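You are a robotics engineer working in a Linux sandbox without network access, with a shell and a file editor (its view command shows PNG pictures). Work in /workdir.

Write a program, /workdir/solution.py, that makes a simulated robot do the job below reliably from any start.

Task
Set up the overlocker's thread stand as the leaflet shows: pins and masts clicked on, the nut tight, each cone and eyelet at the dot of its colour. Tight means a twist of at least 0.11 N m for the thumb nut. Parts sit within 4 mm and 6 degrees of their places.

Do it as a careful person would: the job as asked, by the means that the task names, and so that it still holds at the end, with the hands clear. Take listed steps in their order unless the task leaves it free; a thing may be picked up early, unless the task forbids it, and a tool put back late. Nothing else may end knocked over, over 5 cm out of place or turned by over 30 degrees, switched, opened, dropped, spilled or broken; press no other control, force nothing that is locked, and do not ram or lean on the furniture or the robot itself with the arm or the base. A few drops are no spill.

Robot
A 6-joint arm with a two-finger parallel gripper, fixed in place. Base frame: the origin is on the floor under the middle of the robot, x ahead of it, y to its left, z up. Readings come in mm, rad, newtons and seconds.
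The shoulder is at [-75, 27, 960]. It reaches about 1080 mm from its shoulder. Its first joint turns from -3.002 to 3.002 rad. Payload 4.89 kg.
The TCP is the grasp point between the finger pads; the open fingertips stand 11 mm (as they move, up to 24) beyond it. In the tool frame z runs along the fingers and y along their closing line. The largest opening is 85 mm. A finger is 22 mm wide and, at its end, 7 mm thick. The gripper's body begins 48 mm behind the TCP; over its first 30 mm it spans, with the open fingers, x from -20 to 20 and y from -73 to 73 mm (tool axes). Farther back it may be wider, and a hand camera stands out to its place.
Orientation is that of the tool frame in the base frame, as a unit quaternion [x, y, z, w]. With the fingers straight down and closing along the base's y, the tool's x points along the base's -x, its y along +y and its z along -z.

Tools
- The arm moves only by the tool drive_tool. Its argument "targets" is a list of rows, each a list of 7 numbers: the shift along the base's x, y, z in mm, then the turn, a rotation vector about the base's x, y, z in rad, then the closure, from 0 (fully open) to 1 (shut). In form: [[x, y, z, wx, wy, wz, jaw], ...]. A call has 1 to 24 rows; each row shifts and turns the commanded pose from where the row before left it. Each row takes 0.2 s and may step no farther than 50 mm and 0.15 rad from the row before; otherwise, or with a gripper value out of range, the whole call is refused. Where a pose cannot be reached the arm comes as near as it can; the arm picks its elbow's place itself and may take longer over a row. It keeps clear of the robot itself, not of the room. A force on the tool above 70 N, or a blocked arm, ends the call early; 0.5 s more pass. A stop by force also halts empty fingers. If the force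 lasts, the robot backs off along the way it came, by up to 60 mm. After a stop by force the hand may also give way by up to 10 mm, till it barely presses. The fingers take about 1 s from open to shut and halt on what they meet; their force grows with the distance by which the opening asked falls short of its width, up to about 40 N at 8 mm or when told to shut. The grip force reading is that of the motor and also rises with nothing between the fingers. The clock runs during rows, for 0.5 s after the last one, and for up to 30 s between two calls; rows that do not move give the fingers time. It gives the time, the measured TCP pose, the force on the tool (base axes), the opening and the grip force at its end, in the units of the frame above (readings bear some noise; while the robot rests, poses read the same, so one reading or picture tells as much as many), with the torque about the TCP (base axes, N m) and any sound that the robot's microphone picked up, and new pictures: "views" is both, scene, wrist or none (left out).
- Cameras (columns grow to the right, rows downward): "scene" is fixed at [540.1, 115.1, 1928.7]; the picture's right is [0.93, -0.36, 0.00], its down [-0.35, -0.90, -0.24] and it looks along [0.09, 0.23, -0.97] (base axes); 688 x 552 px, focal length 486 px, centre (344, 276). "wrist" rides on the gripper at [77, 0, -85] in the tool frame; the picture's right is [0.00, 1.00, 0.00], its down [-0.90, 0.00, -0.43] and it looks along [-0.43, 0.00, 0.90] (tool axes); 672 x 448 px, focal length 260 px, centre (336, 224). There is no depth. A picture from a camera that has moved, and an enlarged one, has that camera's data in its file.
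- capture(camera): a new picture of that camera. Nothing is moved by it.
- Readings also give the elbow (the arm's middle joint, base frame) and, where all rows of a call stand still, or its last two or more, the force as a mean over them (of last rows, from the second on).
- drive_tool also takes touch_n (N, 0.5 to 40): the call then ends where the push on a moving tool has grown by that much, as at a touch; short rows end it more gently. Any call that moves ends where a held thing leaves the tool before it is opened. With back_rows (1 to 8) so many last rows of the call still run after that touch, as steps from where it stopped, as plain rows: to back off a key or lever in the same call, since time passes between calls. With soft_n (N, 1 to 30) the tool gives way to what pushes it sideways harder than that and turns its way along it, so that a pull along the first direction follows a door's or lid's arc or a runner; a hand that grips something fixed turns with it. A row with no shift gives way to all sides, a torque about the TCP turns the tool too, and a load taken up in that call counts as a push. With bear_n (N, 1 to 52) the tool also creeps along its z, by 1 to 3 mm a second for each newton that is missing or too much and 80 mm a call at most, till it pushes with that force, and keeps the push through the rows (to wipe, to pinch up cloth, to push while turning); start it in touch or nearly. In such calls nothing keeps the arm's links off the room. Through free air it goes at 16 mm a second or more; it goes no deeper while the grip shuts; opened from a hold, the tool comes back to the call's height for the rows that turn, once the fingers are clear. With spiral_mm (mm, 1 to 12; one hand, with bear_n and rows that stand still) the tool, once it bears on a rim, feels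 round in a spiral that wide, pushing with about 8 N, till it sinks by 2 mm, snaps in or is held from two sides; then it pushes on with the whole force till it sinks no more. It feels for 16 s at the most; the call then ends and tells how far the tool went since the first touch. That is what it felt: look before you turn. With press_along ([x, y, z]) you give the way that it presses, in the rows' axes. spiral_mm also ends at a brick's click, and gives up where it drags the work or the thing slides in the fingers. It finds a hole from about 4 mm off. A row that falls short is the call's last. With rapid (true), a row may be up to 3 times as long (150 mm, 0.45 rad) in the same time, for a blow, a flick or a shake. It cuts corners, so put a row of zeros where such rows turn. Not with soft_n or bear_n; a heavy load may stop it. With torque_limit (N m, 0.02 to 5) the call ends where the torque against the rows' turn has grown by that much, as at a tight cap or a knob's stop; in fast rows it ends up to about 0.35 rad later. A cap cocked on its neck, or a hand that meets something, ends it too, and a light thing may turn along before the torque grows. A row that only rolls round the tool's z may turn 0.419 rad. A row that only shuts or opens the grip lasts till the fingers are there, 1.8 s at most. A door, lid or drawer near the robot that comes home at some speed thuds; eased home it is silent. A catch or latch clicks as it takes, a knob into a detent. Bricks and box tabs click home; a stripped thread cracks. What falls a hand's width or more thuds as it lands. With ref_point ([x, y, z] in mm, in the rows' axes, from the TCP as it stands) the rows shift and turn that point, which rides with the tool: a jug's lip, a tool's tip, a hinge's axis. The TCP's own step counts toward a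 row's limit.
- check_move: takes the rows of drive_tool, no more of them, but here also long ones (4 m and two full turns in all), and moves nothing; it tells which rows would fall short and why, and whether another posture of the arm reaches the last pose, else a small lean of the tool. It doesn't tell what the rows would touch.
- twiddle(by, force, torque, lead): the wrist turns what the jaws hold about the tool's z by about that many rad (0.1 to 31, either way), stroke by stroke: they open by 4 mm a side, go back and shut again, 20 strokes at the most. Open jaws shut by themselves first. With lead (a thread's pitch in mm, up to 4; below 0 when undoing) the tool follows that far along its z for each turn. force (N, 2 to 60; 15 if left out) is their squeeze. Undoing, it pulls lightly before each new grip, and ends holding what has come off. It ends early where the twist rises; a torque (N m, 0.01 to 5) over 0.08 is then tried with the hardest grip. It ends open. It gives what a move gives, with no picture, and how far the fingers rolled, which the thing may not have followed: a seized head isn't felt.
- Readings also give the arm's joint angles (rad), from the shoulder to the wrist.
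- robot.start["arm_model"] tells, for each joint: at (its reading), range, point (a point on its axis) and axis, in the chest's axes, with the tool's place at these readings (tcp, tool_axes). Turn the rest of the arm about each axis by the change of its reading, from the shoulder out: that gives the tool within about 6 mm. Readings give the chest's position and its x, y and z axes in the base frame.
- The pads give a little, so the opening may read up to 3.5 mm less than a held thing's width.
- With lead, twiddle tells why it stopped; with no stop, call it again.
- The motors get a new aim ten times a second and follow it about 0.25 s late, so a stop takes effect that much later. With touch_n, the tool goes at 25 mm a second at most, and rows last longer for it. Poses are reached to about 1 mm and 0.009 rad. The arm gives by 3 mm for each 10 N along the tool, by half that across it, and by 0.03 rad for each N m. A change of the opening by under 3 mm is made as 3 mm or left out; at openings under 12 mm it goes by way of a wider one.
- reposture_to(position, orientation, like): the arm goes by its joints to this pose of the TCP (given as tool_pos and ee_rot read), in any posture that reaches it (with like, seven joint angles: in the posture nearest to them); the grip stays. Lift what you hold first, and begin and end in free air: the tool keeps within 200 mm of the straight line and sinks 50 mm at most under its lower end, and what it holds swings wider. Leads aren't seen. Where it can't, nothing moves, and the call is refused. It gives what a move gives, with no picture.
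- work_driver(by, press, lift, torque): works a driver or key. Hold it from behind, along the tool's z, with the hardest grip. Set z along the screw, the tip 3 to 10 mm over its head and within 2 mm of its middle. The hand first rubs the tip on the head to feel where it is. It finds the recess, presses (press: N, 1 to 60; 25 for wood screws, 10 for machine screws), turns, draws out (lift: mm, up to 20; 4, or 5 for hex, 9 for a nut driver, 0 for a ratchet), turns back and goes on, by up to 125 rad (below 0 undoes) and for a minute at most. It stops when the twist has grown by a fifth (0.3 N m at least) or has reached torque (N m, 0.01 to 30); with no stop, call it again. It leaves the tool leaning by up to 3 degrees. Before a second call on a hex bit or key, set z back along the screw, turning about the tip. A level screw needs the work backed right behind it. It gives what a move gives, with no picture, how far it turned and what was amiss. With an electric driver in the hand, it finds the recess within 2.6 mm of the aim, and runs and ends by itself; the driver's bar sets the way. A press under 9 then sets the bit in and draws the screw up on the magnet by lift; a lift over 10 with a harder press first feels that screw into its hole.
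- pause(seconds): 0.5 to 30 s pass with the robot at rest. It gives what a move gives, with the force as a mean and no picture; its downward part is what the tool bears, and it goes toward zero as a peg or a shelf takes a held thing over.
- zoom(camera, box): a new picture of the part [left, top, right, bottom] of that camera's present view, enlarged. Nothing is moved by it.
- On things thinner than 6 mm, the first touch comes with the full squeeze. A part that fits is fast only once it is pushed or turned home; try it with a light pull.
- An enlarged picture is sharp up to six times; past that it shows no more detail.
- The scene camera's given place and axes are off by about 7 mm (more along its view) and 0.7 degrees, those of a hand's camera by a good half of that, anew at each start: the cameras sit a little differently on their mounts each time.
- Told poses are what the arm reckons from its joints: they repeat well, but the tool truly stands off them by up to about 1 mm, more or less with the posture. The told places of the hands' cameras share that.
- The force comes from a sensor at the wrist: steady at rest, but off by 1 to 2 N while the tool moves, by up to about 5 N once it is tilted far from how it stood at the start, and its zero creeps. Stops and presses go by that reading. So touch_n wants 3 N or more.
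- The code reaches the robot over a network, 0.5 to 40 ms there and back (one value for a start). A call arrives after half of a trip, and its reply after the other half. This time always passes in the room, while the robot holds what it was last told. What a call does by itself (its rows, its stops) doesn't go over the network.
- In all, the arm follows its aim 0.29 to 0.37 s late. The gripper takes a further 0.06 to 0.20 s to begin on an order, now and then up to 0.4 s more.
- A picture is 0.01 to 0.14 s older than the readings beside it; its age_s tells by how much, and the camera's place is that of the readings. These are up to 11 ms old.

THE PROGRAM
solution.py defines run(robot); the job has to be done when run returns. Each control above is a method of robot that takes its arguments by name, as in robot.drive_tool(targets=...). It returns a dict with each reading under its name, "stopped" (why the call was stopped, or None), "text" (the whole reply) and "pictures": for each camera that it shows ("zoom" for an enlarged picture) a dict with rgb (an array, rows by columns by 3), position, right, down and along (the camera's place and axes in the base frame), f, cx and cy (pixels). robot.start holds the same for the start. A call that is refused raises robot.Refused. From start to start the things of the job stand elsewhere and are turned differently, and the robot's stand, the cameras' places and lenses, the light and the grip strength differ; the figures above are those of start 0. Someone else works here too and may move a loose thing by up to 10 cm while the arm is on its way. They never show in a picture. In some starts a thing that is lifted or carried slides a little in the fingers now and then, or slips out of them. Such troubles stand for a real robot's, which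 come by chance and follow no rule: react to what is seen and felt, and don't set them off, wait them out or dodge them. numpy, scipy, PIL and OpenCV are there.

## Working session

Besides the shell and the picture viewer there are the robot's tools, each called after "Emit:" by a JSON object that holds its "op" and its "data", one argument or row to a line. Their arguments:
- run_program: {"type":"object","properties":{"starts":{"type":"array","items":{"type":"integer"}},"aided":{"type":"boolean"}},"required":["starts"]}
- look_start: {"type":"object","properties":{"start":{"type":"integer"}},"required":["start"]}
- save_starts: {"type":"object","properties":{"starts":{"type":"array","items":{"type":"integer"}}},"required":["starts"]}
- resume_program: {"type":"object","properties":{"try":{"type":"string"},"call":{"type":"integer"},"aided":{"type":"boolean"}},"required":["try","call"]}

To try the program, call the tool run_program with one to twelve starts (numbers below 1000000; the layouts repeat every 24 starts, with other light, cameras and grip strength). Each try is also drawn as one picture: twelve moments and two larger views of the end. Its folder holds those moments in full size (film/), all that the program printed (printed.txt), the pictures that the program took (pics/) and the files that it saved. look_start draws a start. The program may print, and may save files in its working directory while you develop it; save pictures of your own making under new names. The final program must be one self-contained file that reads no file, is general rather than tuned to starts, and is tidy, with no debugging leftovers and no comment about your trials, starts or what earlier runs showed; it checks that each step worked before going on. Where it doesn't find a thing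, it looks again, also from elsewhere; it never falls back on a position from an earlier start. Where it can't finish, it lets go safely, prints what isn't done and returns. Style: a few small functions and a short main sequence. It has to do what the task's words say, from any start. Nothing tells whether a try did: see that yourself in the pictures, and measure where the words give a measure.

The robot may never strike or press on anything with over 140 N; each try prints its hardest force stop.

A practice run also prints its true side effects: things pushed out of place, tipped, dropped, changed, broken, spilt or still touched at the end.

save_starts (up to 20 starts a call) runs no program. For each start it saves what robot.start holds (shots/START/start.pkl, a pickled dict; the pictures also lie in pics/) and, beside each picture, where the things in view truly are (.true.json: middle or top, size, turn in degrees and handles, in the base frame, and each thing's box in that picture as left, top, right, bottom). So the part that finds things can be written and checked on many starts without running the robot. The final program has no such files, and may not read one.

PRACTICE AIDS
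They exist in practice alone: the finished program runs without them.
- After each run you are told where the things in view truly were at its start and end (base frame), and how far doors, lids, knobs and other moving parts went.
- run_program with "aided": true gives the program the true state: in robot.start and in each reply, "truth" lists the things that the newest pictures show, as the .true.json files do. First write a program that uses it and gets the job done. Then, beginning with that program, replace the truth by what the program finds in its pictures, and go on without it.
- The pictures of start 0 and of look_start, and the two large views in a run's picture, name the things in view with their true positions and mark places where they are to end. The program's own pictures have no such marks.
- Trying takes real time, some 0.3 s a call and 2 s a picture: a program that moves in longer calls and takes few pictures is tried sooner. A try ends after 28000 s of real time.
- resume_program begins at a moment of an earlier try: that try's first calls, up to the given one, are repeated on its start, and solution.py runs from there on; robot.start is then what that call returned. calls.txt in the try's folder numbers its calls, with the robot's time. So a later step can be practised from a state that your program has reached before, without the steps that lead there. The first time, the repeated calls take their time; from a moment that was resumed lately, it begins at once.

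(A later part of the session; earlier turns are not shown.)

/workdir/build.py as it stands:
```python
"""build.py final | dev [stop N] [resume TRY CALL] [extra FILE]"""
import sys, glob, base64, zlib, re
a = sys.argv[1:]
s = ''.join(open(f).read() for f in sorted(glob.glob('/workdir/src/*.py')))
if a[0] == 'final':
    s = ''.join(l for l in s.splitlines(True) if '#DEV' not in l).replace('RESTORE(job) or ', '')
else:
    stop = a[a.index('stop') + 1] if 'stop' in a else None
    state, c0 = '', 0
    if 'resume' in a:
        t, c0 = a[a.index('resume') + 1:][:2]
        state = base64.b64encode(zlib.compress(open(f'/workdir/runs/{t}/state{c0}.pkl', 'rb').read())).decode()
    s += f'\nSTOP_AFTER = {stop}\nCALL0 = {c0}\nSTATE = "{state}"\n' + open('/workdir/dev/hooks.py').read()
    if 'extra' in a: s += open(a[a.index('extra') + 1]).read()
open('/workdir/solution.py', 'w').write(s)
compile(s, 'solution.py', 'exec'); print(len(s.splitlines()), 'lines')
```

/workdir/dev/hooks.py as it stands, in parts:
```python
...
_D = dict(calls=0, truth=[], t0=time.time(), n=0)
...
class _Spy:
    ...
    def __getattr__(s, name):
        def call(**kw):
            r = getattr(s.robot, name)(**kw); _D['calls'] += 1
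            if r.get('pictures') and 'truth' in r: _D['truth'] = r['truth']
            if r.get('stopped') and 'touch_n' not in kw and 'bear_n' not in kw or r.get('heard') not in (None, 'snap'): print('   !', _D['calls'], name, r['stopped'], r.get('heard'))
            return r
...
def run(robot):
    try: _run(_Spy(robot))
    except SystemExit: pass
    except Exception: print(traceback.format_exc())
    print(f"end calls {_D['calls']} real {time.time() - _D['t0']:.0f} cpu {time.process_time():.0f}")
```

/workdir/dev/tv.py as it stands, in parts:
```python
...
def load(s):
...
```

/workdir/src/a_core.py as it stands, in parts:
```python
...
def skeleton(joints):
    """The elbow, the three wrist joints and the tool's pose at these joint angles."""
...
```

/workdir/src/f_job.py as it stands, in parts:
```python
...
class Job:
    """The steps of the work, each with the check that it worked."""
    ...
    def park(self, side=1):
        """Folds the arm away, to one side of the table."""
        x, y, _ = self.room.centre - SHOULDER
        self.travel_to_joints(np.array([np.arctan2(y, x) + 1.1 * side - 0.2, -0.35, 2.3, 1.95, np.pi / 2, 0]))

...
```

Emit:
{"op": "run_program", "data": {
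  "starts": [0],
  "aided": true
}}

```text
start 0: the program ran to its end; ended at 3 s after 1 calls; force stops 0; side effects: none; picture: runs/008_start0/film.png
truly, at the start (base frame, mm): thread stand base middle [568.0, 531.0, 756.0], turned -134.0 degrees; cone holder middle [748.0, 224.0, 756.0], turned 35.0 degrees; thread cone middle [366.0, 761.0, 795.0], turned 20.0 degrees; cone holder middle [963.0, 339.0, 756.0], turned 159.0 degrees; thread cone middle [440.0, 621.0, 795.0], turned 67.0 degrees; cone holder middle [760.0, 49.0, 756.0], turned 125.0 degrees; thread cone middle [512.0, 722.0, 795.0], turned -62.0 degrees; cone holder middle [840.0, 436.0, 756.0], turned -170.0 degrees; thread cone middle [259.0, 732.0, 795.0], turned 147.0 degrees; thread guide bar middle [610.0, 200.0, 746.0], turned -42.0 degrees; long mast middle [1049.0, 206.0, 752.0], turned -146.0 degrees; mast extension middle [815.0, 139.0, 796.0], turned -14.0 degrees; spool pin middle [185.0, 657.0, 748.0], turned -75.0 degrees; spool pin middle [303.0, 612.0, 748.0], turned 159.0 degrees; spool pin middle [275.0, 541.0, 749.0], turned -144.0 degrees; spool pin middle [314.0, 472.0, 748.0], turned -144.0 degrees
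truly, at the end (base frame, mm): thread stand base middle [568.0, 531.0, 756.0], turned -134.0 degrees; cone holder middle [748.0, 224.0, 756.0], turned 35.0 degrees; thread cone middle [366.0, 761.0, 795.0], turned 20.0 degrees; cone holder middle [963.0, 339.0, 756.0], turned 159.0 degrees; thread cone middle [440.0, 621.0, 795.0], turned 67.0 degrees; cone holder middle [760.0, 49.0, 756.0], turned 125.0 degrees; thread cone middle [512.0, 722.0, 795.0], turned -62.0 degrees; cone holder middle [840.0, 436.0, 756.0], turned -170.0 degrees; thread cone middle [259.0, 732.0, 795.0], turned 147.0 degrees; thread guide bar middle [610.0, 200.0, 746.0], turned -42.0 degrees; long mast middle [1049.0, 206.0, 752.0], turned -146.0 degrees; mast extension middle [815.0, 139.0, 796.0], turned -14.0 degrees; spool pin middle [185.0, 657.0, 748.0], turned -75.0 degrees; spool pin middle [303.0, 612.0, 748.0], turned 159.0 degrees; spool pin middle [275.0, 541.0, 749.0], turned -144.0 degrees; spool pin middle [314.0, 472.0, 748.0], turned -144.0 degrees
Traceback (most recent call last):
  File "solution.py", line 1423, in run
    try: _run(_Spy(robot))
         ~~~~^^^^^^^^^^^^^
  File "solution.py", line 1373, in run
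    RESTORE(job) or job.get_bearings()
                    ~~~~~~~~~~~~~~~~^^
  File "solution.py", line 1113, in get_bearings
    self.park()
    ~~~~~~~~~^^
  File "solution.py", line 1094, in park
    self.travel_to_joints(np.array([np.arctan2(y, x) + 1.1 * side - 0.2, -0.35, 2.3, 1.95, np.pi / 2, 0]))
    ~~~~~~~~~~~~~~~~~~~~~^^^^^^^^^^^^^^^^^^^^^^^^^^^^^^^^^^^^^^^^^^^^^^^^^^^^^^^^^^^^^^^^^^^^^^^^^^^^^^^^^
  File "solution.py", line 1083, in travel_to_joints
    self.arm.follow(Obstacles(self.room, self.held).route(self.arm.joints, joints, opening, load))
    ~~~~~~~~~~~~~~~^^^^^^^^^^^^^^^^^^^^^^^^^^^^^^^^^^^^^^^^^^^^^^^^^^^^^^^^^^^^^^^^^^^^^^^^^^^^^^^
  File "solution.py", line 998, in follow
    raise Setback("the arm did not get where it was sent")
<run_path>.Setback: the arm did not get where it was sent

end calls 1 real 2 cpu 1
```

```bash
cd /workdir && cat runs/008_start0/calls.txt; cat > dev/t3.py <<'EOF'
import sys; sys.path.insert(0,'dev')
from tp import *
st=pickle.load(open('shots/0/start.pkl','rb'))
class R:
    start=st
    def drive_tool(s,targets,**kw):
        print(np.array(targets)); return st
j=Job(R()); print(j.room.centre, j.arm.joints, skeleton(j.arm.joints)[-1], j.arm.pose)
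try: j.park()
except Setback: pass
EOF
python3 dev/t3.py
```

```text
1 2.8 s drive_tool
[648.83 394.22 740.  ] [1.38 0.15 1.82 1.97 1.57 1.38] [[ -1.     0.     0.    29.65]
 [ -0.     1.    -0.   540.89]
 [ -0.    -0.    -1.   984.19]
 [  0.     0.     0.     1.  ]] [[ -1.    0.    0.   29.4]
 [  0.    1.    0.  540.6]
 [  0.    0.   -1.  984.1]
 [  0.    0.    0.    1. ]]
[[  0.25   0.29   0.09  -0.    -0.     0.     0.  ]
 [  0.     0.     0.     0.     0.     0.     0.  ]
 [ -9.65 -20.31   3.49  -0.     0.     0.15   0.  ]
 [ -9.22 -20.56   2.48  -0.     0.     0.15   0.  ]
 [ -8.78 -20.76   1.46  -0.     0.     0.15   0.  ]
 [ -8.33 -20.89   0.44  -0.     0.     0.15   0.  ]
 [ -7.87 -20.98  -0.57  -0.     0.     0.15   0.  ]
 [ -7.41 -21.    -1.59  -0.     0.     0.15   0.  ]
 [ -6.94 -20.97  -2.6   -0.     0.     0.15   0.  ]
 [ -6.46 -20.87  -3.6   -0.     0.     0.15   0.  ]
 [ -5.99 -20.73  -4.59  -0.     0.     0.15   0.  ]
 [ -5.52 -20.52  -5.56  -0.     0.     0.15   0.  ]
 [ -1.31  -5.09  -1.54   0.     0.     0.04   0.  ]
 [  0.     0.     0.     0.     0.     0.     0.  ]
 [  0.     0.     0.     0.     0.     0.     0.  ]
 [  0.     0.     0.     0.     0.     0.     0.  ]
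 [  0.     0.     0.     0.     0.     0.     0.  ]]
```

```bash
cd /workdir && python3 - <<'EOF'
s=open('dev/hooks.py').read()
s=s.replace("_D['calls'] += 1\n","_D['calls'] += 1; _D['last'] = r.get('text')\n")
s=s.replace("print(traceback.format_exc())","print(traceback.format_exc()[-700:], _D.get('last'))")
open('dev/hooks.py','w').write(s)
EOF
python3 build.py dev stop 4
```

```text
1426 lines
```

Emit:
{"op": "run_program", "data": {
  "starts": [0]
}}

```text
start 0: the program ran to its end; ended at 3 s after 1 calls; force stops 0; side effects: none; picture: runs/009_start0/film.png
truly, at the start (base frame, mm): thread stand base middle [568.0, 531.0, 756.0], turned -134.0 degrees; cone holder middle [748.0, 224.0, 756.0], turned 35.0 degrees; thread cone middle [366.0, 761.0, 795.0], turned 20.0 degrees; cone holder middle [963.0, 339.0, 756.0], turned 159.0 degrees; thread cone middle [440.0, 621.0, 795.0], turned 67.0 degrees; cone holder middle [760.0, 49.0, 756.0], turned 125.0 degrees; thread cone middle [512.0, 722.0, 795.0], turned -62.0 degrees; cone holder middle [840.0, 436.0, 756.0], turned -170.0 degrees; thread cone middle [259.0, 732.0, 795.0], turned 147.0 degrees; thread guide bar middle [610.0, 200.0, 746.0], turned -42.0 degrees; long mast middle [1049.0, 206.0, 752.0], turned -146.0 degrees; mast extension middle [815.0, 139.0, 796.0], turned -14.0 degrees; spool pin middle [185.0, 657.0, 748.0], turned -75.0 degrees; spool pin middle [303.0, 612.0, 748.0], turned 159.0 degrees; spool pin middle [275.0, 541.0, 749.0], turned -144.0 degrees; spool pin middle [314.0, 472.0, 748.0], turned -144.0 degrees
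truly, at the end (base frame, mm): thread stand base middle [568.0, 531.0, 756.0], turned -134.0 degrees; cone holder middle [748.0, 224.0, 756.0], turned 35.0 degrees; thread cone middle [366.0, 761.0, 795.0], turned 20.0 degrees; cone holder middle [963.0, 339.0, 756.0], turned 159.0 degrees; thread cone middle [440.0, 621.0, 795.0], turned 67.0 degrees; cone holder middle [760.0, 49.0, 756.0], turned 125.0 degrees; thread cone middle [512.0, 722.0, 795.0], turned -62.0 degrees; cone holder middle [840.0, 436.0, 756.0], turned -170.0 degrees; thread cone middle [259.0, 732.0, 795.0], turned 147.0 degrees; thread guide bar middle [610.0, 200.0, 746.0], turned -42.0 degrees; long mast middle [1049.0, 206.0, 752.0], turned -146.0 degrees; mast extension middle [815.0, 139.0, 796.0], turned -14.0 degrees; spool pin middle [185.0, 657.0, 748.0], turned -75.0 degrees; spool pin middle [303.0, 612.0, 748.0], turned 159.0 degrees; spool pin middle [275.0, 541.0, 749.0], turned -144.0 degrees; spool pin middle [314.0, 472.0, 748.0], turned -144.0 degrees
gs
    self.park()
    ~~~~~~~~~^^
  File "solution.py", line 1094, in park
    self.travel_to_joints(np.array([np.arctan2(y, x) + 1.1 * side - 0.2, -0.35, 2.3, 1.95, np.pi / 2, 0]))
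    ~~~~~~~~~~~~~~~~~~~~~^^^^^^^^^^^^^^^^^^^^^^^^^^^^^^^^^^^^^^^^^^^^^^^^^^^^^^^^^^^^^^^^^^^^^^^^^^^^^^^^^
  File "solution.py", line 1083, in travel_to_joints
    self.arm.follow(Obstacles(self.room, self.held).route(self.arm.joints, joints, opening, load))
    ~~~~~~~~~~~~~~~^^^^^^^^^^^^^^^^^^^^^^^^^^^^^^^^^^^^^^^^^^^^^^^^^^^^^^^^^^^^^^^^^^^^^^^^^^^^^^^
  File "solution.py", line 998, in follow
    raise Setback("the arm did not get where it was sent")
<run_path>.Setback: the arm did not get where it was sent
 clock: 2.8
tool_pos: [-30.5, 390.0, 986.1]
ee_rot: [-0.503, 0.864, 0.0, -0.002]
ft_force: [0.1, 0.8, -0.3]
ft_torque: [-0.13, 0.01, 0.01]
gripper_width: 85.1
gripper_force: 0.2
joint angles: [1.456, -0.202, 0.0, 2.161, 1.955, 1.567, 0.401]
elbow: [43.2, -84.2, 1376.0]
out of reach, approached as far as the arm can: row 10 (row 10: the arm would meet the robot's body; short by 17.0 mm and 0.105 rad)
joints allow a turn about the tool's z of: [2.618, -3.316]
chest position: [0.0, 0.1, 960.0]
chest axes: [[1.0, 0.0, 0.0], [0.0, 1.0, 0.0], [0.0, 0.0, 1.0]]
end calls 1 real 2 cpu 1
```

```bash
cd /workdir && ls -la . src dev && cat src/a_core.py
```

```text
.:
total 108
drwxr-xr-x  8 agent agent  4096 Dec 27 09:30 .
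drwxr-xr-x 22 root  root   4096 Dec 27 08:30 ..
-rw-r--r--  1 agent agent   865 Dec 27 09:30 build.py
drwxr-xr-x  2 agent agent  4096 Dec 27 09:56 dev
drwxr-xr-x  2 agent agent  4096 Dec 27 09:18 pics
drwxr-xr-x 15 agent agent  4096 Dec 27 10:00 runs
drwxr-xr-x 14 agent agent  4096 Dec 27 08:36 shots
-rw-r--r--  1 agent agent 70042 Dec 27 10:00 solution.py
drwxr-xr-x  2 agent agent  4096 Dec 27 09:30 src
drwxr-xr-x  3 agent agent  4096 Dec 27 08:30 start0

dev:
total 604
drwxr-xr-x 2 agent agent  4096 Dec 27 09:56 .
drwxr-xr-x 8 agent agent  4096 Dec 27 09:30 ..
-rw-r--r-- 1 agent agent   232 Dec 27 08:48 cal0.npy
-rw-r--r-- 1 agent agent  2917 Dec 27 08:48 cal0.py
-rw-r--r-- 1 agent agent  2684 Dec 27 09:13 col.py
-rw-r--r-- 1 agent agent  1832 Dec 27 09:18 col2.py
-rw-r--r-- 1 agent agent  2074 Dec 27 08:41 e1.py
-rw-r--r-- 1 agent agent  1563 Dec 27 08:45 e2.py
-rw-r--r-- 1 agent agent  4024 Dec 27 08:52 e3.py
-rw-r--r-- 1 agent agent   994 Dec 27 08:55 e4.py
-rw-r--r-- 1 agent agent  1270 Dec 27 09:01 e5.py
-rw-r--r-- 1 agent agent  3790 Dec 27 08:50 geo0.py
-rw-r--r-- 1 agent agent  2356 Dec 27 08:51 geo1.py
-rw-r--r-- 1 agent agent 18321 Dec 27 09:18 gt7.pkl
-rw-r--r-- 1 agent agent  2692 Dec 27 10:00 hooks.py
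-rw-r--r-- 1 agent agent  3703 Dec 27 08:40 kin0.py
-rw-r--r-- 1 agent agent   578 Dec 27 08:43 mont.py
-rw-r--r-- 1 agent agent 84306 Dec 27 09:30 room1.pkl
-rw-r--r-- 1 agent agent 84018 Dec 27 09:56 room11.pkl
-rw-r--r-- 1 agent agent 85506 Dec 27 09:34 room2.pkl
-rw-r--r-- 1 agent agent 84786 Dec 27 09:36 room3.pkl
-rw-r--r-- 1 agent agent 84066 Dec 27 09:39 room8.pkl
-rw-r--r-- 1 agent agent 83514 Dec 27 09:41 room9.pkl
-rw-r--r-- 1 agent agent  1101 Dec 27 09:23 t2.py
-rw-r--r-- 1 agent agent   325 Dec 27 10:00 t3.py
-rw-r--r-- 1 agent agent  2812 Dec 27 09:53 tp.py
-rw-r--r-- 1 agent agent  2289 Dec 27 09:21 tv.py

src:
total 88
drwxr-xr-x 2 agent agent  4096 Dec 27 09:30 .
drwxr-xr-x 8 agent agent  4096 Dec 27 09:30 ..
-rw-r--r-- 1 agent agent 12091 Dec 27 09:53 a_core.py
-rw-r--r-- 1 agent agent 16118 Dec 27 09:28 b_vision.py
-rw-r--r-- 1 agent agent  4850 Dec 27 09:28 c_room.py
-rw-r--r-- 1 agent agent 12644 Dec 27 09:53 d_plan.py
-rw-r--r-- 1 agent agent  4454 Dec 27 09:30 e_arm.py
-rw-r--r-- 1 agent agent 17156 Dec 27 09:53 f_job.py
"""Assembles the overlocker's thread stand in the order of its leaflet.

Lengths are in mm and angles in rad; poses are 4 x 4 matrices in the robot's base frame.
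"""
from contextlib import suppress
from dataclasses import dataclass, field, replace
from functools import cache, cached_property
from itertools import pairwise, product

import cv2
import numpy as np
from scipy.optimize import least_squares
from scipy.spatial import cKDTree
from scipy.spatial.transform import Rotation

# ---------------------------------------------------------------- geometry

EX, EY, UP = np.eye(3)
DEG = np.pi / 180


class Setback(Exception):
    """A step did not work out and has to be taken up again."""


def dot(a, b):
    return np.einsum("...k,...k", a, b)


def cross(a, b):
    return a[..., [1, 2, 0]] * b[..., [2, 0, 1]] - a[..., [2, 0, 1]] * b[..., [1, 2, 0]]


def norm(v):
    return np.sqrt(dot(v, v))


def unit(v):
    return v / np.maximum(norm(v), 1e-9)[..., None]


def frame(position, axes=np.eye(3)):
    position = np.asarray(position, float)
    pose = np.zeros(np.broadcast_shapes(position.shape[:-1], axes.shape[:-2]) + (4, 4))
    pose[..., :3, :3], pose[..., :3, 3], pose[..., 3, 3] = axes, position, 1
    return pose


def turn(axis, angle=1.0):
    return frame([0, 0, 0], Rotation.from_rotvec(np.multiply.outer(angle, axis)).as_matrix())


def twist(step):
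    """The pose for a shift and a rotation vector, given as six numbers."""
    step = np.asarray(step, float)
    return frame(step[..., :3], Rotation.from_rotvec(step[..., 3:]).as_matrix())


def apply(pose, points):
    return points @ np.swapaxes(pose[..., :3, :3], -1, -2) + pose[..., None, :3, 3]


def between(start, goal):
    """The shift and rotation vector, in base axes, that take one pose to another."""
    spin = Rotation.from_matrix(goal[:3, :3] @ start[:3, :3].T).as_rotvec()
    return np.r_[goal[:3, 3] - start[:3, 3], spin]


def raised(pose, height):
    return frame(np.multiply.outer(height, UP)) @ pose


def segment_distance(points, a, b):
    along = np.clip(dot(points - a, b - a) / dot(b - a, b - a), 0, 1)
    return norm(points - a - along[..., None] * (b - a))


inv = np.linalg.inv

# ---------------------------------------------------------------- the robot

SHOULDER = np.array([60.0, 0.0, 960.0])
UPPER_ARM, FOREARM, SIDESTEP, WRIST, HAND = 425.0, 392.0, 134.0, 100.0, 242.1
JOINT_LOW = np.array([-2.9, -1.2, 0.15, 0.4, 0.3, -2.95])
JOINT_HIGH = np.array([2.9, 1.9, 2.7, 4.5, 2.84, 2.95])
CAMERA = frame([77, 0, -85]) @ turn(EY, -25.45 * DEG) @ turn(UP, 90 * DEG)
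FULL_OPENING = 85.0


def skeleton(joints):
    """The elbow, the three wrist joints and the tool's pose at these joint angles."""
    swivel, shoulder, elbow, pitch, lean, roll = np.moveaxis(joints, -1, 0)[..., None]
    out = np.cos(swivel) * EX + np.sin(swivel) * EY
    left = cross(UP, out)
    bend = SHOULDER + UPPER_ARM * (np.sin(shoulder) * out + np.cos(shoulder) * UP)
    first = bend + FOREARM * (np.sin(shoulder + elbow) * out + np.cos(shoulder + elbow) * UP)
    link = np.cos(pitch - shoulder - elbow) * out + np.sin(pitch - shoulder - elbow) * UP
    z = np.sin(lean) * cross(left, link) + np.cos(lean) * left
    x = -np.cos(roll) * link - np.sin(roll) * cross(z, link)
    second = first + SIDESTEP * left
    third = second + WRIST * link
    return bend, first, second, third, frame(third + HAND * z, np.stack([x, cross(z, x), z], -1))


def joints_for(pose):
    """Joint angles, elbow up, for tool poses; out of reach, the elbow comes out straight."""
    x, z = pose[..., :3, 0], pose[..., :3, 2]
    wrist = pose[..., :3, 3] - HAND * z - SHOULDER
    swivel = np.arctan2(wrist[..., 1], wrist[..., 0])
    swivel = swivel - np.arcsin(np.minimum(SIDESTEP / norm(wrist[..., :2]), 1))
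    out = np.stack([np.cos(swivel), np.sin(swivel), 0 * swivel], -1)
    left = cross(UP, out)
    link = unit(cross(z, left))
    ahead, above = dot(wrist - WRIST * link, out), dot(wrist - WRIST * link, UP)
    stretch = (ahead ** 2 + above ** 2 - UPPER_ARM ** 2 - FOREARM ** 2) / (2 * UPPER_ARM * FOREARM)
    elbow = np.arccos(np.clip(stretch, -1, 1))
    shoulder = np.arctan2(ahead, above)
    shoulder = shoulder - np.arctan2(FOREARM * np.sin(elbow), UPPER_ARM + FOREARM * np.cos(elbow))
    pitch = shoulder + elbow + np.arctan2(link[..., 2], dot(link, out))
    lean = np.arccos(np.clip(dot(z, left), -1, 1))
    roll = np.arctan2(-dot(x, cross(z, link)), -dot(x, link))
    return np.stack([swivel, shoulder, elbow, pitch, lean, roll], -1)


def fingertip(opening):
    """How far the fingertips stand beyond the TCP; their linkage swings them forward as they shut."""
    return np.sqrt(57.15 ** 2 - (opening / 2 - 5.2) ** 2) - 32.8


@cache
def hand_boxes(opening):
    """Lower and upper corners, in the tool frame, of the fingers, the palm and what is fixed to it."""
    y, z = opening / 2, fingertip(opening)
    finger = np.array([[[-11, y, z - 38], [11, y + 7, z]],
                       [[-8, y + 7, z - 40], [8, y + 14, z - 6]],
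                       [[-19, y, -50], [19, y + 30, z - 39]],
                       [[-15, 30, -92], [15, 63 + y / 4, -36]]])
    rest = np.array([[[-20, -44, -96], [20, 44, -47]],
                     [[35, -13, -122], [95, 13, -80]],
                     [[-54, -20, -117], [-31, 20, -79]]])
    return np.concatenate([finger, np.sort(finger * [1, -1, 1], axis=1), rest])


def box_corners(boxes):
    return boxes[:, list(product((0, 1), repeat=3)), [0, 1, 2]]


# ---------------------------------------------------------------- the parts


@dataclass
class Solid:
    """A convex piece of a part: a lower and an upper outline; a flat mark where the two coincide."""
    colour: str
    rims: np.ndarray

    @property
    def corners(self):
        return self.rims.reshape(-1, 3)

    def surface(self, spacing=7.0):
        """Points spread over the sides and the top."""
        loop = np.concatenate([self.rims, self.rims[:, :1]], 1)
        run = np.r_[0, np.cumsum(norm(np.diff(loop[0], axis=0)))]
        stops = np.linspace(0, run[-1], int(run[-1] / spacing) + 5)
        low, high = (np.stack([np.interp(stops, run, c) for c in rim.T], 1) for rim in loop)
        middle = self.rims[1].mean(0)
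        sides = np.linspace(low, high, int(norm(high - low).max() / spacing) + 2)
        top = np.linspace(high, 0 * high + middle, int(norm(high - middle).min() / (2 * spacing)) + 2)
        return np.concatenate([sides, top]).reshape(-1, 3)


def round_solid(colour, z0, z1, r0, r1=None, x=0.0, y=0.0):
    a = np.linspace(0, 2 * np.pi, 48, endpoint=False)
    return Solid(colour, np.array([np.c_[x + r * np.cos(a), y + r * np.sin(a), 0 * a + z]
                                   for r, z in ((r0, z0), (r1 or r0, z1))]))


def box_solid(colour, z0, z1, length, width=None, y=0.0, bevel=0.6):
    a, b = length / 2, (width or length) / 2
    half = np.array([[a, b - bevel], [a - bevel, b], [bevel - a, b], [-a, b - bevel]])
    outline = np.r_[half, -half] + [0, y]
    return Solid(colour, np.array([np.c_[outline, np.full(8, z)] for z in (z0, z1)]))


@dataclass(eq=False)
class Part:
    """A kind of part. Its origin is the middle of its foot and its z runs up its axis."""
    name: str
    solids: list
    marks: list = field(default_factory=list)
    sides: int = 0            # ways round in which it fits; 0 for any
    rests: tuple = (0,)       # tilts of its axis, in degrees, at which it stays on the table
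    grips: tuple = ()         # height on the axis and width, for each place to hold it by
    depth: float = 0.0        # how far it goes on after it first meets its seat
    push: float = 0.0         # N, to send it home
    clicks: bool = False
    lean: float = 60.0        # degrees that the tool may lean while it is put on

    @cached_property
    def points(self):
        return np.concatenate([solid.surface() for solid in self.solids])

    @cached_property
    def boxes(self):
        return np.array([[solid.corners.min(0), solid.corners.max(0)] for solid in self.solids])

    @cached_property
    def middle(self):
        return UP * self.points[:, 2].max() / 2

    @cached_property
    def radius(self):
        return norm(self.points - self.middle).max()

    def resting(self, tilt, level):
        """Its pose at rest on a level, with its middle over the origin."""
        pose = turn(EY, tilt * DEG) @ frame(-self.middle)
        return raised(pose, level - apply(pose, self.points)[:, 2].min())

    def spins(self, step=15):
        return turn(UP, np.arange(0, 360, 360 / self.sides if self.sides else step) * DEG)


ROW = {"yellow": -117.0, "green": -39.0, "red": 39.0, "blue": 117.0}
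PLATE, STUD_Y, POST_Y, DOT_Y = 12.0, -13.0, 51.0, -61.0

BASE = Part("base", [box_solid("white", 0, PLATE, 330, 149.5, bevel=2), box_solid("metal", PLATE, 33, 14, y=POST_Y)]
            + [round_solid("metal", PLATE, 20, 4, x=x, y=STUD_Y) for x in ROW.values()],
            [round_solid(colour, PLATE, PLATE, 8.6, x=x, y=DOT_Y) for colour, x in ROW.items()], sides=1)
PIN = Part("spool pin", [round_solid("white", 0, 11, 12), round_solid("white", 11, 12, 12, 11),
                         round_solid("white", 12, 64.5, 4), round_solid("white", 64.5, 66, 4, 2.6)],
           rests=(0, 98.5), grips=((40, 8), (50, 8)), depth=8, push=25, clicks=True)
HOLDER = Part("cone holder", [round_solid("black", 0, 32, 25.6, 21.8)],
              rests=(0, 97, 180), grips=((17, 48),), depth=54, push=8)
MAST = Part("long mast", [box_solid("black", 0, 28, 32, bevel=1), box_solid("metal", 28, 125, 12)],
            sides=4, rests=(0, 95.8), grips=((60, 12), (80, 12), (108, 12), (14, 32)), depth=21, push=28, clicks=True)
EXTENSION = Part("mast extension", [box_solid("black", 0, 25, 26, bevel=1), box_solid("metal", 25, 83, 12),
                                    box_solid("black", 83, 89, 22), box_solid("metal", 89, 100, 11.6),
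                                    round_solid("metal", 100, 112, 2.9)],
                 sides=4, rests=(0, 91.8), grips=((46, 12),), depth=20, push=28, clicks=True)
BAR = Part("guide bar", [box_solid("white", 0, 12, 256, 20.5)]
           + [round_solid(colour, 0, 11.5, 8.8, x=x, y=-17) for colour, x in ROW.items()],
           [round_solid(colour, 12, 12, 6.9, x=x) for colour, x in ROW.items()]
           + [box_solid("hole", 12, 12, 12.5, bevel=0.1)], sides=1, grips=((6, 20),), depth=11, push=8)
NUT = Part("thumb nut", [round_solid("black", 0, 14, 12.8)], rests=(0, 90), grips=((7, 26),), depth=11, push=6, lean=0)
CONES = {colour: Part(f"{colour} cone",
                      [round_solid(colour, 7, 96, 32, 21.5), round_solid(colour, 96, 101, 21.5, 17),
                       round_solid("card", 0, 7, 31), round_solid("card", 101, 110, 16)],
                      rests=(0, 96.7), grips=((90, 48), (70, 53)), depth=54, push=6) for colour in ROW}


@dataclass(eq=False)
class Seat:
    """The place of a part on the finished stand, in the base's frame."""
    part: Part
    place: tuple
    entry: tuple = (0, 0, 0)   # from which side the part has to come in


LEAFLET = [[Seat(PIN, (x, STUD_Y, PLATE)) for x in ROW.values()],
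           [Seat(HOLDER, (x, STUD_Y, 24)) for x in ROW.values()],
           [Seat(MAST, (0, POST_Y, PLATE))],
           [Seat(EXTENSION, (0, POST_Y, 117))],
           [Seat(BAR, (0, POST_Y, 206))],
           [Seat(NUT, (0, POST_Y, 218))],
           [Seat(CONES[colour], (x, STUD_Y, 24), entry=(0, -40, 30)) for colour, x in ROW.items()]]


@dataclass(eq=False)
class Thing:
    """One part in the room."""
    part: Part
    pose: np.ndarray = None   # as last seen; None while it is lost
    seat: Seat = None         # where it has been put on
    setbacks: int = 0

    @property
    def points(self):
        return apply(self.pose, self.part.points)

    @property
    def shapes(self):
        return [apply(self.pose, solid.corners) for solid in self.part.solids]

    @property
    def middle(self):
        return apply(self.pose, self.part.middle)[0]

    @property
    def upright(self):
        return self.pose[2, 2] > 0.9
```

```bash
cd /workdir && cat src/b_vision.py src/c_room.py
```

```text
# ---------------------------------------------------------------- seeing

# Mean and spread of (brightness, red over blue, green over both), as logarithms and against the wood.
COLOURS = {"wood": ((-0.1, 0.005, 0.0), (0.22, 0.035, 0.018)),
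           "white": ((0.08, -0.2, -0.03), (0.25, 0.06, 0.02)),
           "black": ((-0.95, -0.22, -0.04), (0.4, 0.11, 0.035)),
           "red": ((-0.7, 0.75, -0.48), (0.4, 0.25, 0.13)),
           "green": ((-0.8, -0.38, 0.48), (0.4, 0.15, 0.12)),
           "blue": ((-0.7, -1.05, -0.13), (0.4, 0.25, 0.06)),
           "yellow": ((-0.4, 1.05, 0.42), (0.4, 0.3, 0.12)),
           "other": ((-0.4, 0.3, 0.0), (0.7, 0.6, 0.3))}
RECOGNISED = 0.6
USUAL_TABLE_HEIGHT, CLUTTER_HEIGHT = 740.0, 300.0


def blurred(image, sigma):
    return cv2.GaussianBlur(np.float32(image), (0, 0), sigma)


def grown(mask, pixels):
    size = 2 * int(round(pixels)) + 1
    return cv2.dilate(mask, cv2.getStructuringElement(cv2.MORPH_ELLIPSE, (size, size)))


def sample(image, pixels):
    x, y = np.moveaxis(pixels.astype(np.float32), -1, 0)
    return cv2.remap(image, x, y, cv2.INTER_LINEAR, borderMode=cv2.BORDER_REPLICATE)


def fill(mask, pixels, value=1):
    hull = cv2.convexHull(np.clip(pixels * 16, -1e6, 1e6).astype(np.int32))
    cv2.fillConvexPoly(mask, hull, value, cv2.LINE_8, 4)


def colour_features(rgb, blur):
    red, green, blue = cv2.split(np.log(blurred(rgb, blur) + 4))
    return np.dstack([(red + green + blue) / 3, red - blue, green - (red + blue) / 2])


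def gradients(features, blur):
    """Colour gradients along x and y, scaled so that a faint but true edge measures about 1."""
    return [cv2.Sobel(features * np.float32([1, 2.5, 2.5]), -1, *order, scale=blur * 5) for order in ((1, 0), (0, 1))]


def edge_directions(gx, gy):
    """Cosine and sine of twice the angle of each edge, fading to nothing where the edge is weak."""
    return np.dstack([dot(gx, gx) - dot(gy, gy), 2 * dot(gx, gy)]) / (dot(gx, gx) + dot(gy, gy) + 1)[..., None]


@dataclass(eq=False)
class View:
    """A picture with its camera, and a mask of the pixels that something hides."""
    rgb: np.ndarray
    hidden: np.ndarray
    pose: np.ndarray
    f: float
    centre: np.ndarray

    @classmethod
    def of(cls, picture):
        axes = np.array([picture[name] for name in ("right", "down", "along")]).T
        return cls(picture["rgb"], np.zeros(picture["rgb"].shape[:2], np.uint8), frame(picture["position"], axes),
                   picture["f"], np.array([picture["cx"], picture["cy"]]) - 0.5)

    @cached_property
    def slopes(self):
        return gradients(colour_features(self.rgb, 0.9), 0.9)

    def local(self, points):
        return (points - self.pose[:3, 3]) @ self.pose[:3, :3]

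    def project(self, points):
        local = self.local(points)
        return self.f * local[..., :2] / np.maximum(local[..., 2:], 1) + self.centre

    def shows(self, pixels):
        inside = ((pixels > 3) & (pixels < np.array(self.hidden.shape[::-1]) - 4)).all(-1)
        return inside & (sample(self.hidden, pixels.reshape(-1, *pixels.shape[-2:])) == 0).reshape(inside.shape)

    def scale(self, point):
        """Pixels for each mm at this point."""
        return self.f / max(self.local(point)[2], 30)

    def cast(self, points, level):
        """Where the rays through these points meet a level."""
        rays = points - self.pose[:3, 3]
        return self.pose[:3, 3] + rays * (level - self.pose[2, 3]) / np.minimum(rays[..., 2:], -1e-3)

    def without(self, shapes):
        """The same view, with what these convex shapes cover marked as hidden."""
        cover = np.zeros_like(self.hidden)
        for corners in shapes:
            if self.local(corners)[:, 2].min() > 5:
                fill(cover, self.project(corners))
        return replace(self, hidden=self.hidden | grown(cover, 3))

    def around(self, points, margin):
        pixels, size = self.project(points), np.array(self.hidden.shape[::-1])
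        low = np.clip(pixels.min(0) - margin, 0, size - 16).astype(int)
        high = np.clip(pixels.max(0) + margin, low + 16, size).astype(int)
        window = np.s_[low[1]:high[1], low[0]:high[0]]
        return replace(self, rgb=self.rgb[window], hidden=self.hidden[window], centre=self.centre - low)


def outline(view, part, pose):
    """Visible points of the part's outline (part frame), their normals in the picture and their weights."""
    solids = part.solids[:1 if part is BASE else None]
    cover = np.zeros_like(view.hidden)
    for solid in solids:
        fill(cover, view.project(apply(pose, solid.corners)))
    found = []
    for solid, is_mark in [(s, False) for s in solids] + [(s, True) for s in part.marks]:
        pixels = view.project(apply(pose, solid.corners))
        ring = cv2.convexHull(pixels.astype(np.float32), returnPoints=False)[:, 0]
        ring = np.r_[ring, ring[0]]
        run = np.r_[0, np.cumsum(norm(np.diff(pixels[ring], axis=0)))]
        stops = np.arange(0, run[-1], max(1.0 if is_mark else 2.5, run[-1] / 200))
        points = np.stack([np.interp(stops, run, c) for c in solid.corners[ring].T], 1)
        normals = unit(np.diff(pixels[ring], axis=0))[np.searchsorted(run, stops, "right") - 1, ::-1] * [1, -1]
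        pixels = view.project(apply(pose, points))
        good = view.shows(pixels) & (is_mark | (sample(cover, (pixels + 2.5 * normals)[None])[0] == 0))
        weight = 1.0 if solid.colour in COLOURS and (is_mark or part is not BASE) else 0.4
        found.append((points[good], normals[good], np.full(good.sum(), weight)))
    return [np.concatenate(column) for column in zip(*found)]


def outline_scores(view, part, pose, trials, blur):
    """How well, up to 1, edges in the picture run along the outline at each of the trial poses."""
    points, normals, weights = outline(view, part, pose)
    if len(points) < 15:
        return np.zeros(len(trials))
    directions = edge_directions(*gradients(colour_features(view.rgb, blur), blur))
    wanted = np.c_[normals[:, 0] ** 2 - normals[:, 1] ** 2, 2 * normals.prod(1)] * (weights / weights.sum())[:, None]
    return np.einsum("tpk,pk->t", sample(directions, view.project(apply(trials, points))), wanted)


def edge_matches(view, part, pose, reach):
    """For each outline point, the strongest edge within reach (pixels) along its normal."""
    points, normals, weights = outline(view, part, pose)
    if not len(points):
        return points, normals, normals, weights
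    line = view.project(apply(pose, points))[:, None] + normals[:, None] * np.linspace(-reach, reach, 33)[:, None]
    gx, gy = (sample(slope, line) for slope in view.slopes)
    strength = norm(gx * normals[:, :1, None] + gy * normals[:, 1:, None])
    peaks = (strength / np.maximum(strength.max(1, keepdims=True), 1e-6)) ** 16
    targets = (line * peaks[..., None]).sum(1) / np.maximum(peaks.sum(1), 1e-6)[:, None]
    return points, normals, targets, weights * np.minimum(strength.max(1) / 2, 1)


def misfit(view, pose, matches):
    points, normals, targets, weights = matches
    return dot(view.project(apply(pose, points)) - targets, normals) * weights


def locate(view, part, pose, pivot, spread):
    """Fits the part's outline to the picture and returns the pose and its score.

    The part may shift along and turn about the axes of pivot by up to the six numbers in spread.
    """
    scale = view.scale(apply(pose, part.middle)[0])
    spread = np.array(spread, float)
    free = np.flatnonzero(spread)
    travel = spread * ([1] * 3 + [part.radius] * 3)
    view = view.around(apply(pose, part.points), norm(travel) * scale + 15)
    grid = max(1.0, 1.5 / scale, (np.prod(2 * travel[free]) / 3000) ** (1 / len(free)))
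    steps = np.array(list(product(*(np.arange(-n, n + 1) * s / max(n, 1) for s, n in zip(spread, travel // grid)))))

    def moved(step):
        return pivot @ twist(step) @ inv(pivot) @ pose

    def residuals(values, matches):
        step[free] = values
        return np.r_[misfit(view, moved(step), matches), values / spread[free] * np.sqrt(len(matches[0]) + 1) / 6]

    scores = outline_scores(view, part, pose, moved(steps), max(1.0, 0.4 * grid * scale))
    step = steps[np.argmax(scores - 0.03 * norm(steps[:, free] / spread[free]))]
    for reach in np.maximum(np.array([1.5, 1.0, 0.5]) * grid * scale, 2.2):
        step[free] = least_squares(residuals, step[free], args=(edge_matches(view, part, moved(step), reach),),
                                   loss="cauchy", f_scale=reach / 4, x_scale=spread[free], max_nfev=15).x
    pose = moved(step)
    return pose, outline_scores(view, part, pose, pose[None], max(1.0, 0.35 * scale))[0]


class Ground:
    """A picture laid out on the table's level: each cell's likelihood of each colour, and its edges."""
    CELL = 1.5

    def __init__(self, view, level, low, high, wood):
        self.view, self.level, self.corner = view, level, low[:2]
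        columns, rows = ((high - low)[:2] / self.CELL).astype(int)
        places = self.place(np.stack(np.meshgrid(np.arange(columns), np.arange(rows)), -1))
        pixels = view.project(places)
        self.seen = view.shows(pixels) & (unit(view.pose[:3, 3] - places)[..., 2] > 0.55)
        features = blurred(sample(colour_features(view.rgb, 0.7), pixels), 0.6)
        relative = features - self.wood_field(features, np.float32(wood))
        odds = [np.exp(-dot(off, off) / 2) / np.sqrt(np.prod(spread, dtype=np.float32)) + 1e-12
                for mean, spread in COLOURS.values() for off in [(relative - np.float32(mean)) / np.float32(spread)]]
        self.colours = dict(zip(COLOURS, odds / sum(odds)))
        self.brightness = relative[..., 0]
        self.wood = self.seen & (self.colours["wood"] > 0.5)
        self.edges = edge_directions(*gradients(blurred(features, 0.6), 0.8))
        self.blank(~self.seen)

    def wood_field(self, features, wood):
        """The colour that bare wood has at each cell, under the light that falls there."""
        coarse, seen = features[::8, ::8], self.seen[::8, ::8]
        alike = seen & (abs(coarse - wood)[..., 1:] < (0.09, 0.05)).all(-1)
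        local = np.median(coarse[alike], 0) if alike.sum() > 20 else wood
        for _ in range(6):
            bare = (seen & (abs(coarse - local) < (0.35, 0.05, 0.03)).all(-1))[..., None]
            spread = blurred(np.dstack([coarse * bare, bare]), 4)
            local = (spread[..., :3] + 0.02 * local) / (spread[..., 3:] + 0.02)
        return cv2.resize(local, features.shape[1::-1])

    def place(self, cells):
        return np.concatenate([self.corner + self.CELL * cells, np.full(cells.shape[:-1] + (1,), self.level)], -1)

    def cells(self, points):
        return (self.view.cast(points, self.level)[..., :2] - self.corner) / self.CELL

    def mask(self, shapes, margin=0.0):
        mask = np.zeros(self.seen.shape, np.uint8)
        for corners in shapes:
            fill(mask, self.cells(corners))
        return grown(mask, margin / self.CELL) > 0

    def share_seen(self, thing):
        cells = self.cells(thing.points)
        inside = ((cells > 20) & (cells < np.array(self.seen.shape[::-1]) - 20)).all(1)
        return (inside * sample(np.float32(self.seen), cells[None])[0]).mean()

    def blank(self, mask):
        """Lets these cells speak neither for nor against any part."""
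        for likelihood in self.colours.values():
            likelihood[mask] = 0.45
        self.edges[mask], self.seen[mask] = 0, False

    def explain(self, thing):
        """Takes a known thing out of the search; the base's plate then counts as bare ground."""
        shapes = thing.shapes
        if thing.part is BASE:
            plate = self.mask(shapes[:1], 3) & self.seen
            if plate.any():
                plain = np.exp(-((self.brightness - np.median(self.brightness[plate])) / 0.12) ** 2) * plate
                self.colours["wood"] += self.colours["white"] * plain
                self.colours["white"] *= 1 - plain
            shapes = shapes[1:] + [apply(thing.pose, mark.corners) for mark in BASE.marks]
        self.blank(self.mask(shapes, 2))

    def match(self, part, pose, reach):
        """Slides the part's silhouette up to reach (mm) from a pose; returns the best score and pose."""
        shapes = [(solid.colour, apply(pose, solid.corners)) for solid in part.solids]
        shapes.sort(key=lambda shape: -norm(shape[1].mean(0) - self.view.pose[:3, 3]) * (not part.marks))
        shapes += [(mark.colour, apply(pose, mark.corners)) for mark in part.marks]
        layers = [(colour, self.cells(corners)) for colour, corners in shapes]
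        every = np.concatenate([cells for _, cells in layers])
        low, slack = np.floor(every.min(0)).astype(int) - 5, int(reach / self.CELL)
        high = np.ceil(every.max(0)).astype(int) + 5
        if (low < slack).any() or (high + slack > self.seen.shape[::-1]).any():
            return 0.0, pose
        names = list(dict.fromkeys(colour for colour, _ in layers))
        labels = np.zeros((high - low)[::-1], np.uint8)
        for colour, cells in layers:
            fill(labels, cells - low, names.index(colour) + 1)
        body = np.uint8(labels > 0)
        masks = {name: labels == k + 1 for k, name in enumerate(names) if name in COLOURS}
        masks["wood"] = grown(body, 4) > grown(body, 1)
        gx, gy = (cv2.Sobel(blurred(body, 0.6), -1, *order) for order in ((1, 0), (0, 1)))
        window = np.s_[low[1] - slack:high[1] + slack, low[0] - slack:high[0] + slack]
        edges = np.dstack([gx * gx - gy * gy, 2 * gx * gy]) / ((gx * gx + gy * gy).sum() + 1e-6)
        score = 0.45 * cv2.matchTemplate(self.edges[window], np.float32(edges), cv2.TM_CCORR)
        for name, mask in masks.items():
            template = np.float32(mask / max(mask.sum(), 1))
            score += 0.55 / len(masks) * cv2.matchTemplate(self.colours[name][window], template, cv2.TM_CCORR)
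        _, best, _, cell = cv2.minMaxLoc(score)
        return best, frame(np.r_[(np.array(cell) - slack) * self.CELL, 0]) @ pose

    def follow(self, part, pose, degrees):
        """Like match, but the part may also have turned a little on the table."""
        pivot = frame(apply(pose, part.middle)[0])
        turns = np.linspace(-degrees, degrees, 7) * DEG if part.sides or abs(pose[2, 2]) < 0.9 else [0.0]
        tries = [self.match(part, pivot @ turn(UP, angle) @ inv(pivot) @ pose, 24) for angle in turns]
        return self.match(part, max(tries, key=lambda t: t[0])[1], 5)

    def seeds(self, solid):
        """The middles of those patches, amid wood, that have about the colour and girth of a solid."""
        depth = blurred(cv2.distanceTransform(np.uint8(self.colours[solid.colour] > 0.5), cv2.DIST_L2, 5), 1.5)
        depth, girth = depth * self.CELL, np.ptp(solid.corners[:, 0]) / 2
        peaks = (depth >= grown(depth, 6)) & (depth > 0.3 * girth) & (depth < 1.7 * girth + 4)
        company = cv2.blur(np.where(self.seen, self.colours["wood"], 1), (80, 80))
        return self.place(cv2.connectedComponentsWithStats(np.uint8(peaks & (company > 0.25)))[3][1:])

    def search(self, part, level_at):
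        """Scores and poses of the part at rest, the best one for each patch of its colour."""
        anchor = part.marks[2] if part.marks else part.solids[0]
        found = []
        for seed, tilt in product(self.seeds(anchor), part.rests):
            rest = part.resting(tilt, level_at(seed))
            spot = apply(rest, anchor.corners.mean(0))[0]
            pivot, rest = frame(self.view.cast(seed, spot[2]) * [1, 1, 0]), frame(spot * [-1, -1, 0]) @ rest
            step = 5 if part.marks else 12
            span = 360 if tilt % 180 else 360 / part.sides if part.sides else 1
            trial = cache(lambda yaw: self.match(part, pivot @ turn(UP, yaw * DEG) @ rest, 0.2 * part.radius + 8))
            yaw = max(np.arange(0, span, step), key=lambda yaw: trial(yaw)[0])
            if trial(yaw)[0] > 0.4:
                score, pose = self.follow(part, trial(yaw)[1], step / 2)
                found.append((score - 0.03 * (tilt > 0), pose))
        return found


class Room:
    """What is known of the table and of the things on it."""

    def __init__(self, scene):
        height, width = scene.rgb.shape[:2]
        middle = colour_features(scene.rgb[height // 4:-height // 4, width // 4:-width // 4], 2)
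        self.wood = np.median(middle, (0, 1))
        self.level = USUAL_TABLE_HEIGHT
        self.centre = scene.cast(scene.pose[:3, 3] + scene.pose[:3, 2], self.level)
        self.scene_fix = np.eye(4)
        self.clutter = self.spots = np.zeros((0, 3))
        self.base = Thing(BASE)
        self.things = [Thing(seat.part) for step in LEAFLET for seat in step]

    @property
    def known(self):
        return [thing for thing in [self.base] + self.things if thing.pose is not None]

    def seat_pose(self, seat):
        return self.base.pose @ frame(seat.place)

    def is_filled(self, seat):
        return any(thing.seat is seat for thing in self.things)

    def move_base(self, pose):
        self.base.pose = pose
        for thing in self.things:
            if thing.seat:
                thing.pose = self.seat_pose(thing.seat)

    def level_at(self, point):
        on_plate = self.base.pose is not None and (abs(apply(inv(self.base.pose), point)[0, :2]) < (165, 75)).all()
        return self.level + PLATE * on_plate

    def ground(self, view):
        reach = min(1.5 * (view.pose[2, 3] - self.level) + 220, 1000)
        centre = self.centre if reach == 1000 else view.pose[:3, 3]
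        return Ground(view, self.level, centre - reach, centre + reach, self.wood)

    def find_base(self, ground):
        """Keeps the base's pose where the picture bears it out, else looks for it anew."""
        if self.base.pose is not None:
            score, pose = ground.follow(BASE, self.base.pose, 3)
            if score > RECOGNISED - 0.1 and norm(apply(pose, BASE.points) - self.base.points).max() < 12:
                return
        score, pose = max(ground.search(BASE, lambda point: self.level), key=lambda t: t[0], default=(0, None))
        if score > RECOGNISED:
            self.move_base(locate(ground.view, BASE, pose, pose, [4, 4, 0, 0, 0, 0.03])[0])
        elif self.base.pose is None:
            raise Setback("the base is not in sight")

    def recognise(self, ground):
        """Brings the things that a picture shows up to date, and looks for those that are lost."""
        if ground.share_seen(self.base) > 0.8:
            self.find_base(ground)
        for thing in sorted(self.known, key=lambda thing: (thing is not self.base, -thing.points[:, 2].max())):
            if thing is not self.base and not thing.seat and ground.share_seen(thing) > 0.85:
                score, pose = ground.follow(thing.part, thing.pose, 6)
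                print(f"   follow {thing.part.name} {score:.2f} {pose[:2, 3] - thing.pose[:2, 3]}") if score < .68 else 0  #DEV
                thing.pose = pose if score > RECOGNISED else None
            if thing.pose is not None:
                ground.explain(thing)
        for kinds in (CONES.values(), [BAR, HOLDER], [MAST, EXTENSION, NUT], [PIN]):
            lost = [thing for thing in self.things if thing.pose is None and thing.part in kinds]
            found = [(score, pose, part) for part in kinds if any(thing.part is part for thing in lost)
                     for score, pose in ground.search(part, self.level_at)]
            for _, pose, part in sorted(found, key=lambda t: -t[0] - t[2].radius / 400):
                thing = next((thing for thing in lost if thing.part is part and thing.pose is None), None)
                if thing and ground.share_seen(Thing(part, pose)) > 0.6 and ground.match(part, pose, 3)[0] > RECOGNISED:
                    thing.pose = pose
                    print(f"   found {part.name} {_:.2f} {thing.middle} {pose[2, 2]:.1f}")  #DEV
                    ground.explain(thing)

    def map_table(self, ground):
        """Notes the free spots of the table, and as clutter all that borders it but its front edge."""
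        bare = np.uint8(ground.wood | ground.mask([shape for thing in self.known for shape in thing.shapes], 12))
        bare = cv2.morphologyEx(bare, cv2.MORPH_OPEN, np.ones((5, 5)))
        border = max(cv2.findContours(bare, cv2.RETR_EXTERNAL, cv2.CHAIN_APPROX_NONE)[0], key=cv2.contourArea)
        top, hull = np.zeros_like(bare), np.zeros_like(bare)
        cv2.fillPoly(top, [border], 1)
        fill(hull, border[:, 0])
        rim = ground.place(border[::9, 0])
        inward = rim + 45 * unit((SHOULDER - rim) * [1, 1, 0])
        rim = rim[sample(hull, ground.cells(inward)[None])[0] > 0]
        self.clutter = (rim[:, None] + np.arange(10, CLUTTER_HEIGHT, 25)[:, None] * UP).reshape(-1, 3)
        inside = cv2.distanceTransform(top, cv2.DIST_L2, 5) * ground.CELL > 75
        self.spots = ground.place(np.argwhere(inside[::14, ::14])[:, ::-1] * 14)
```

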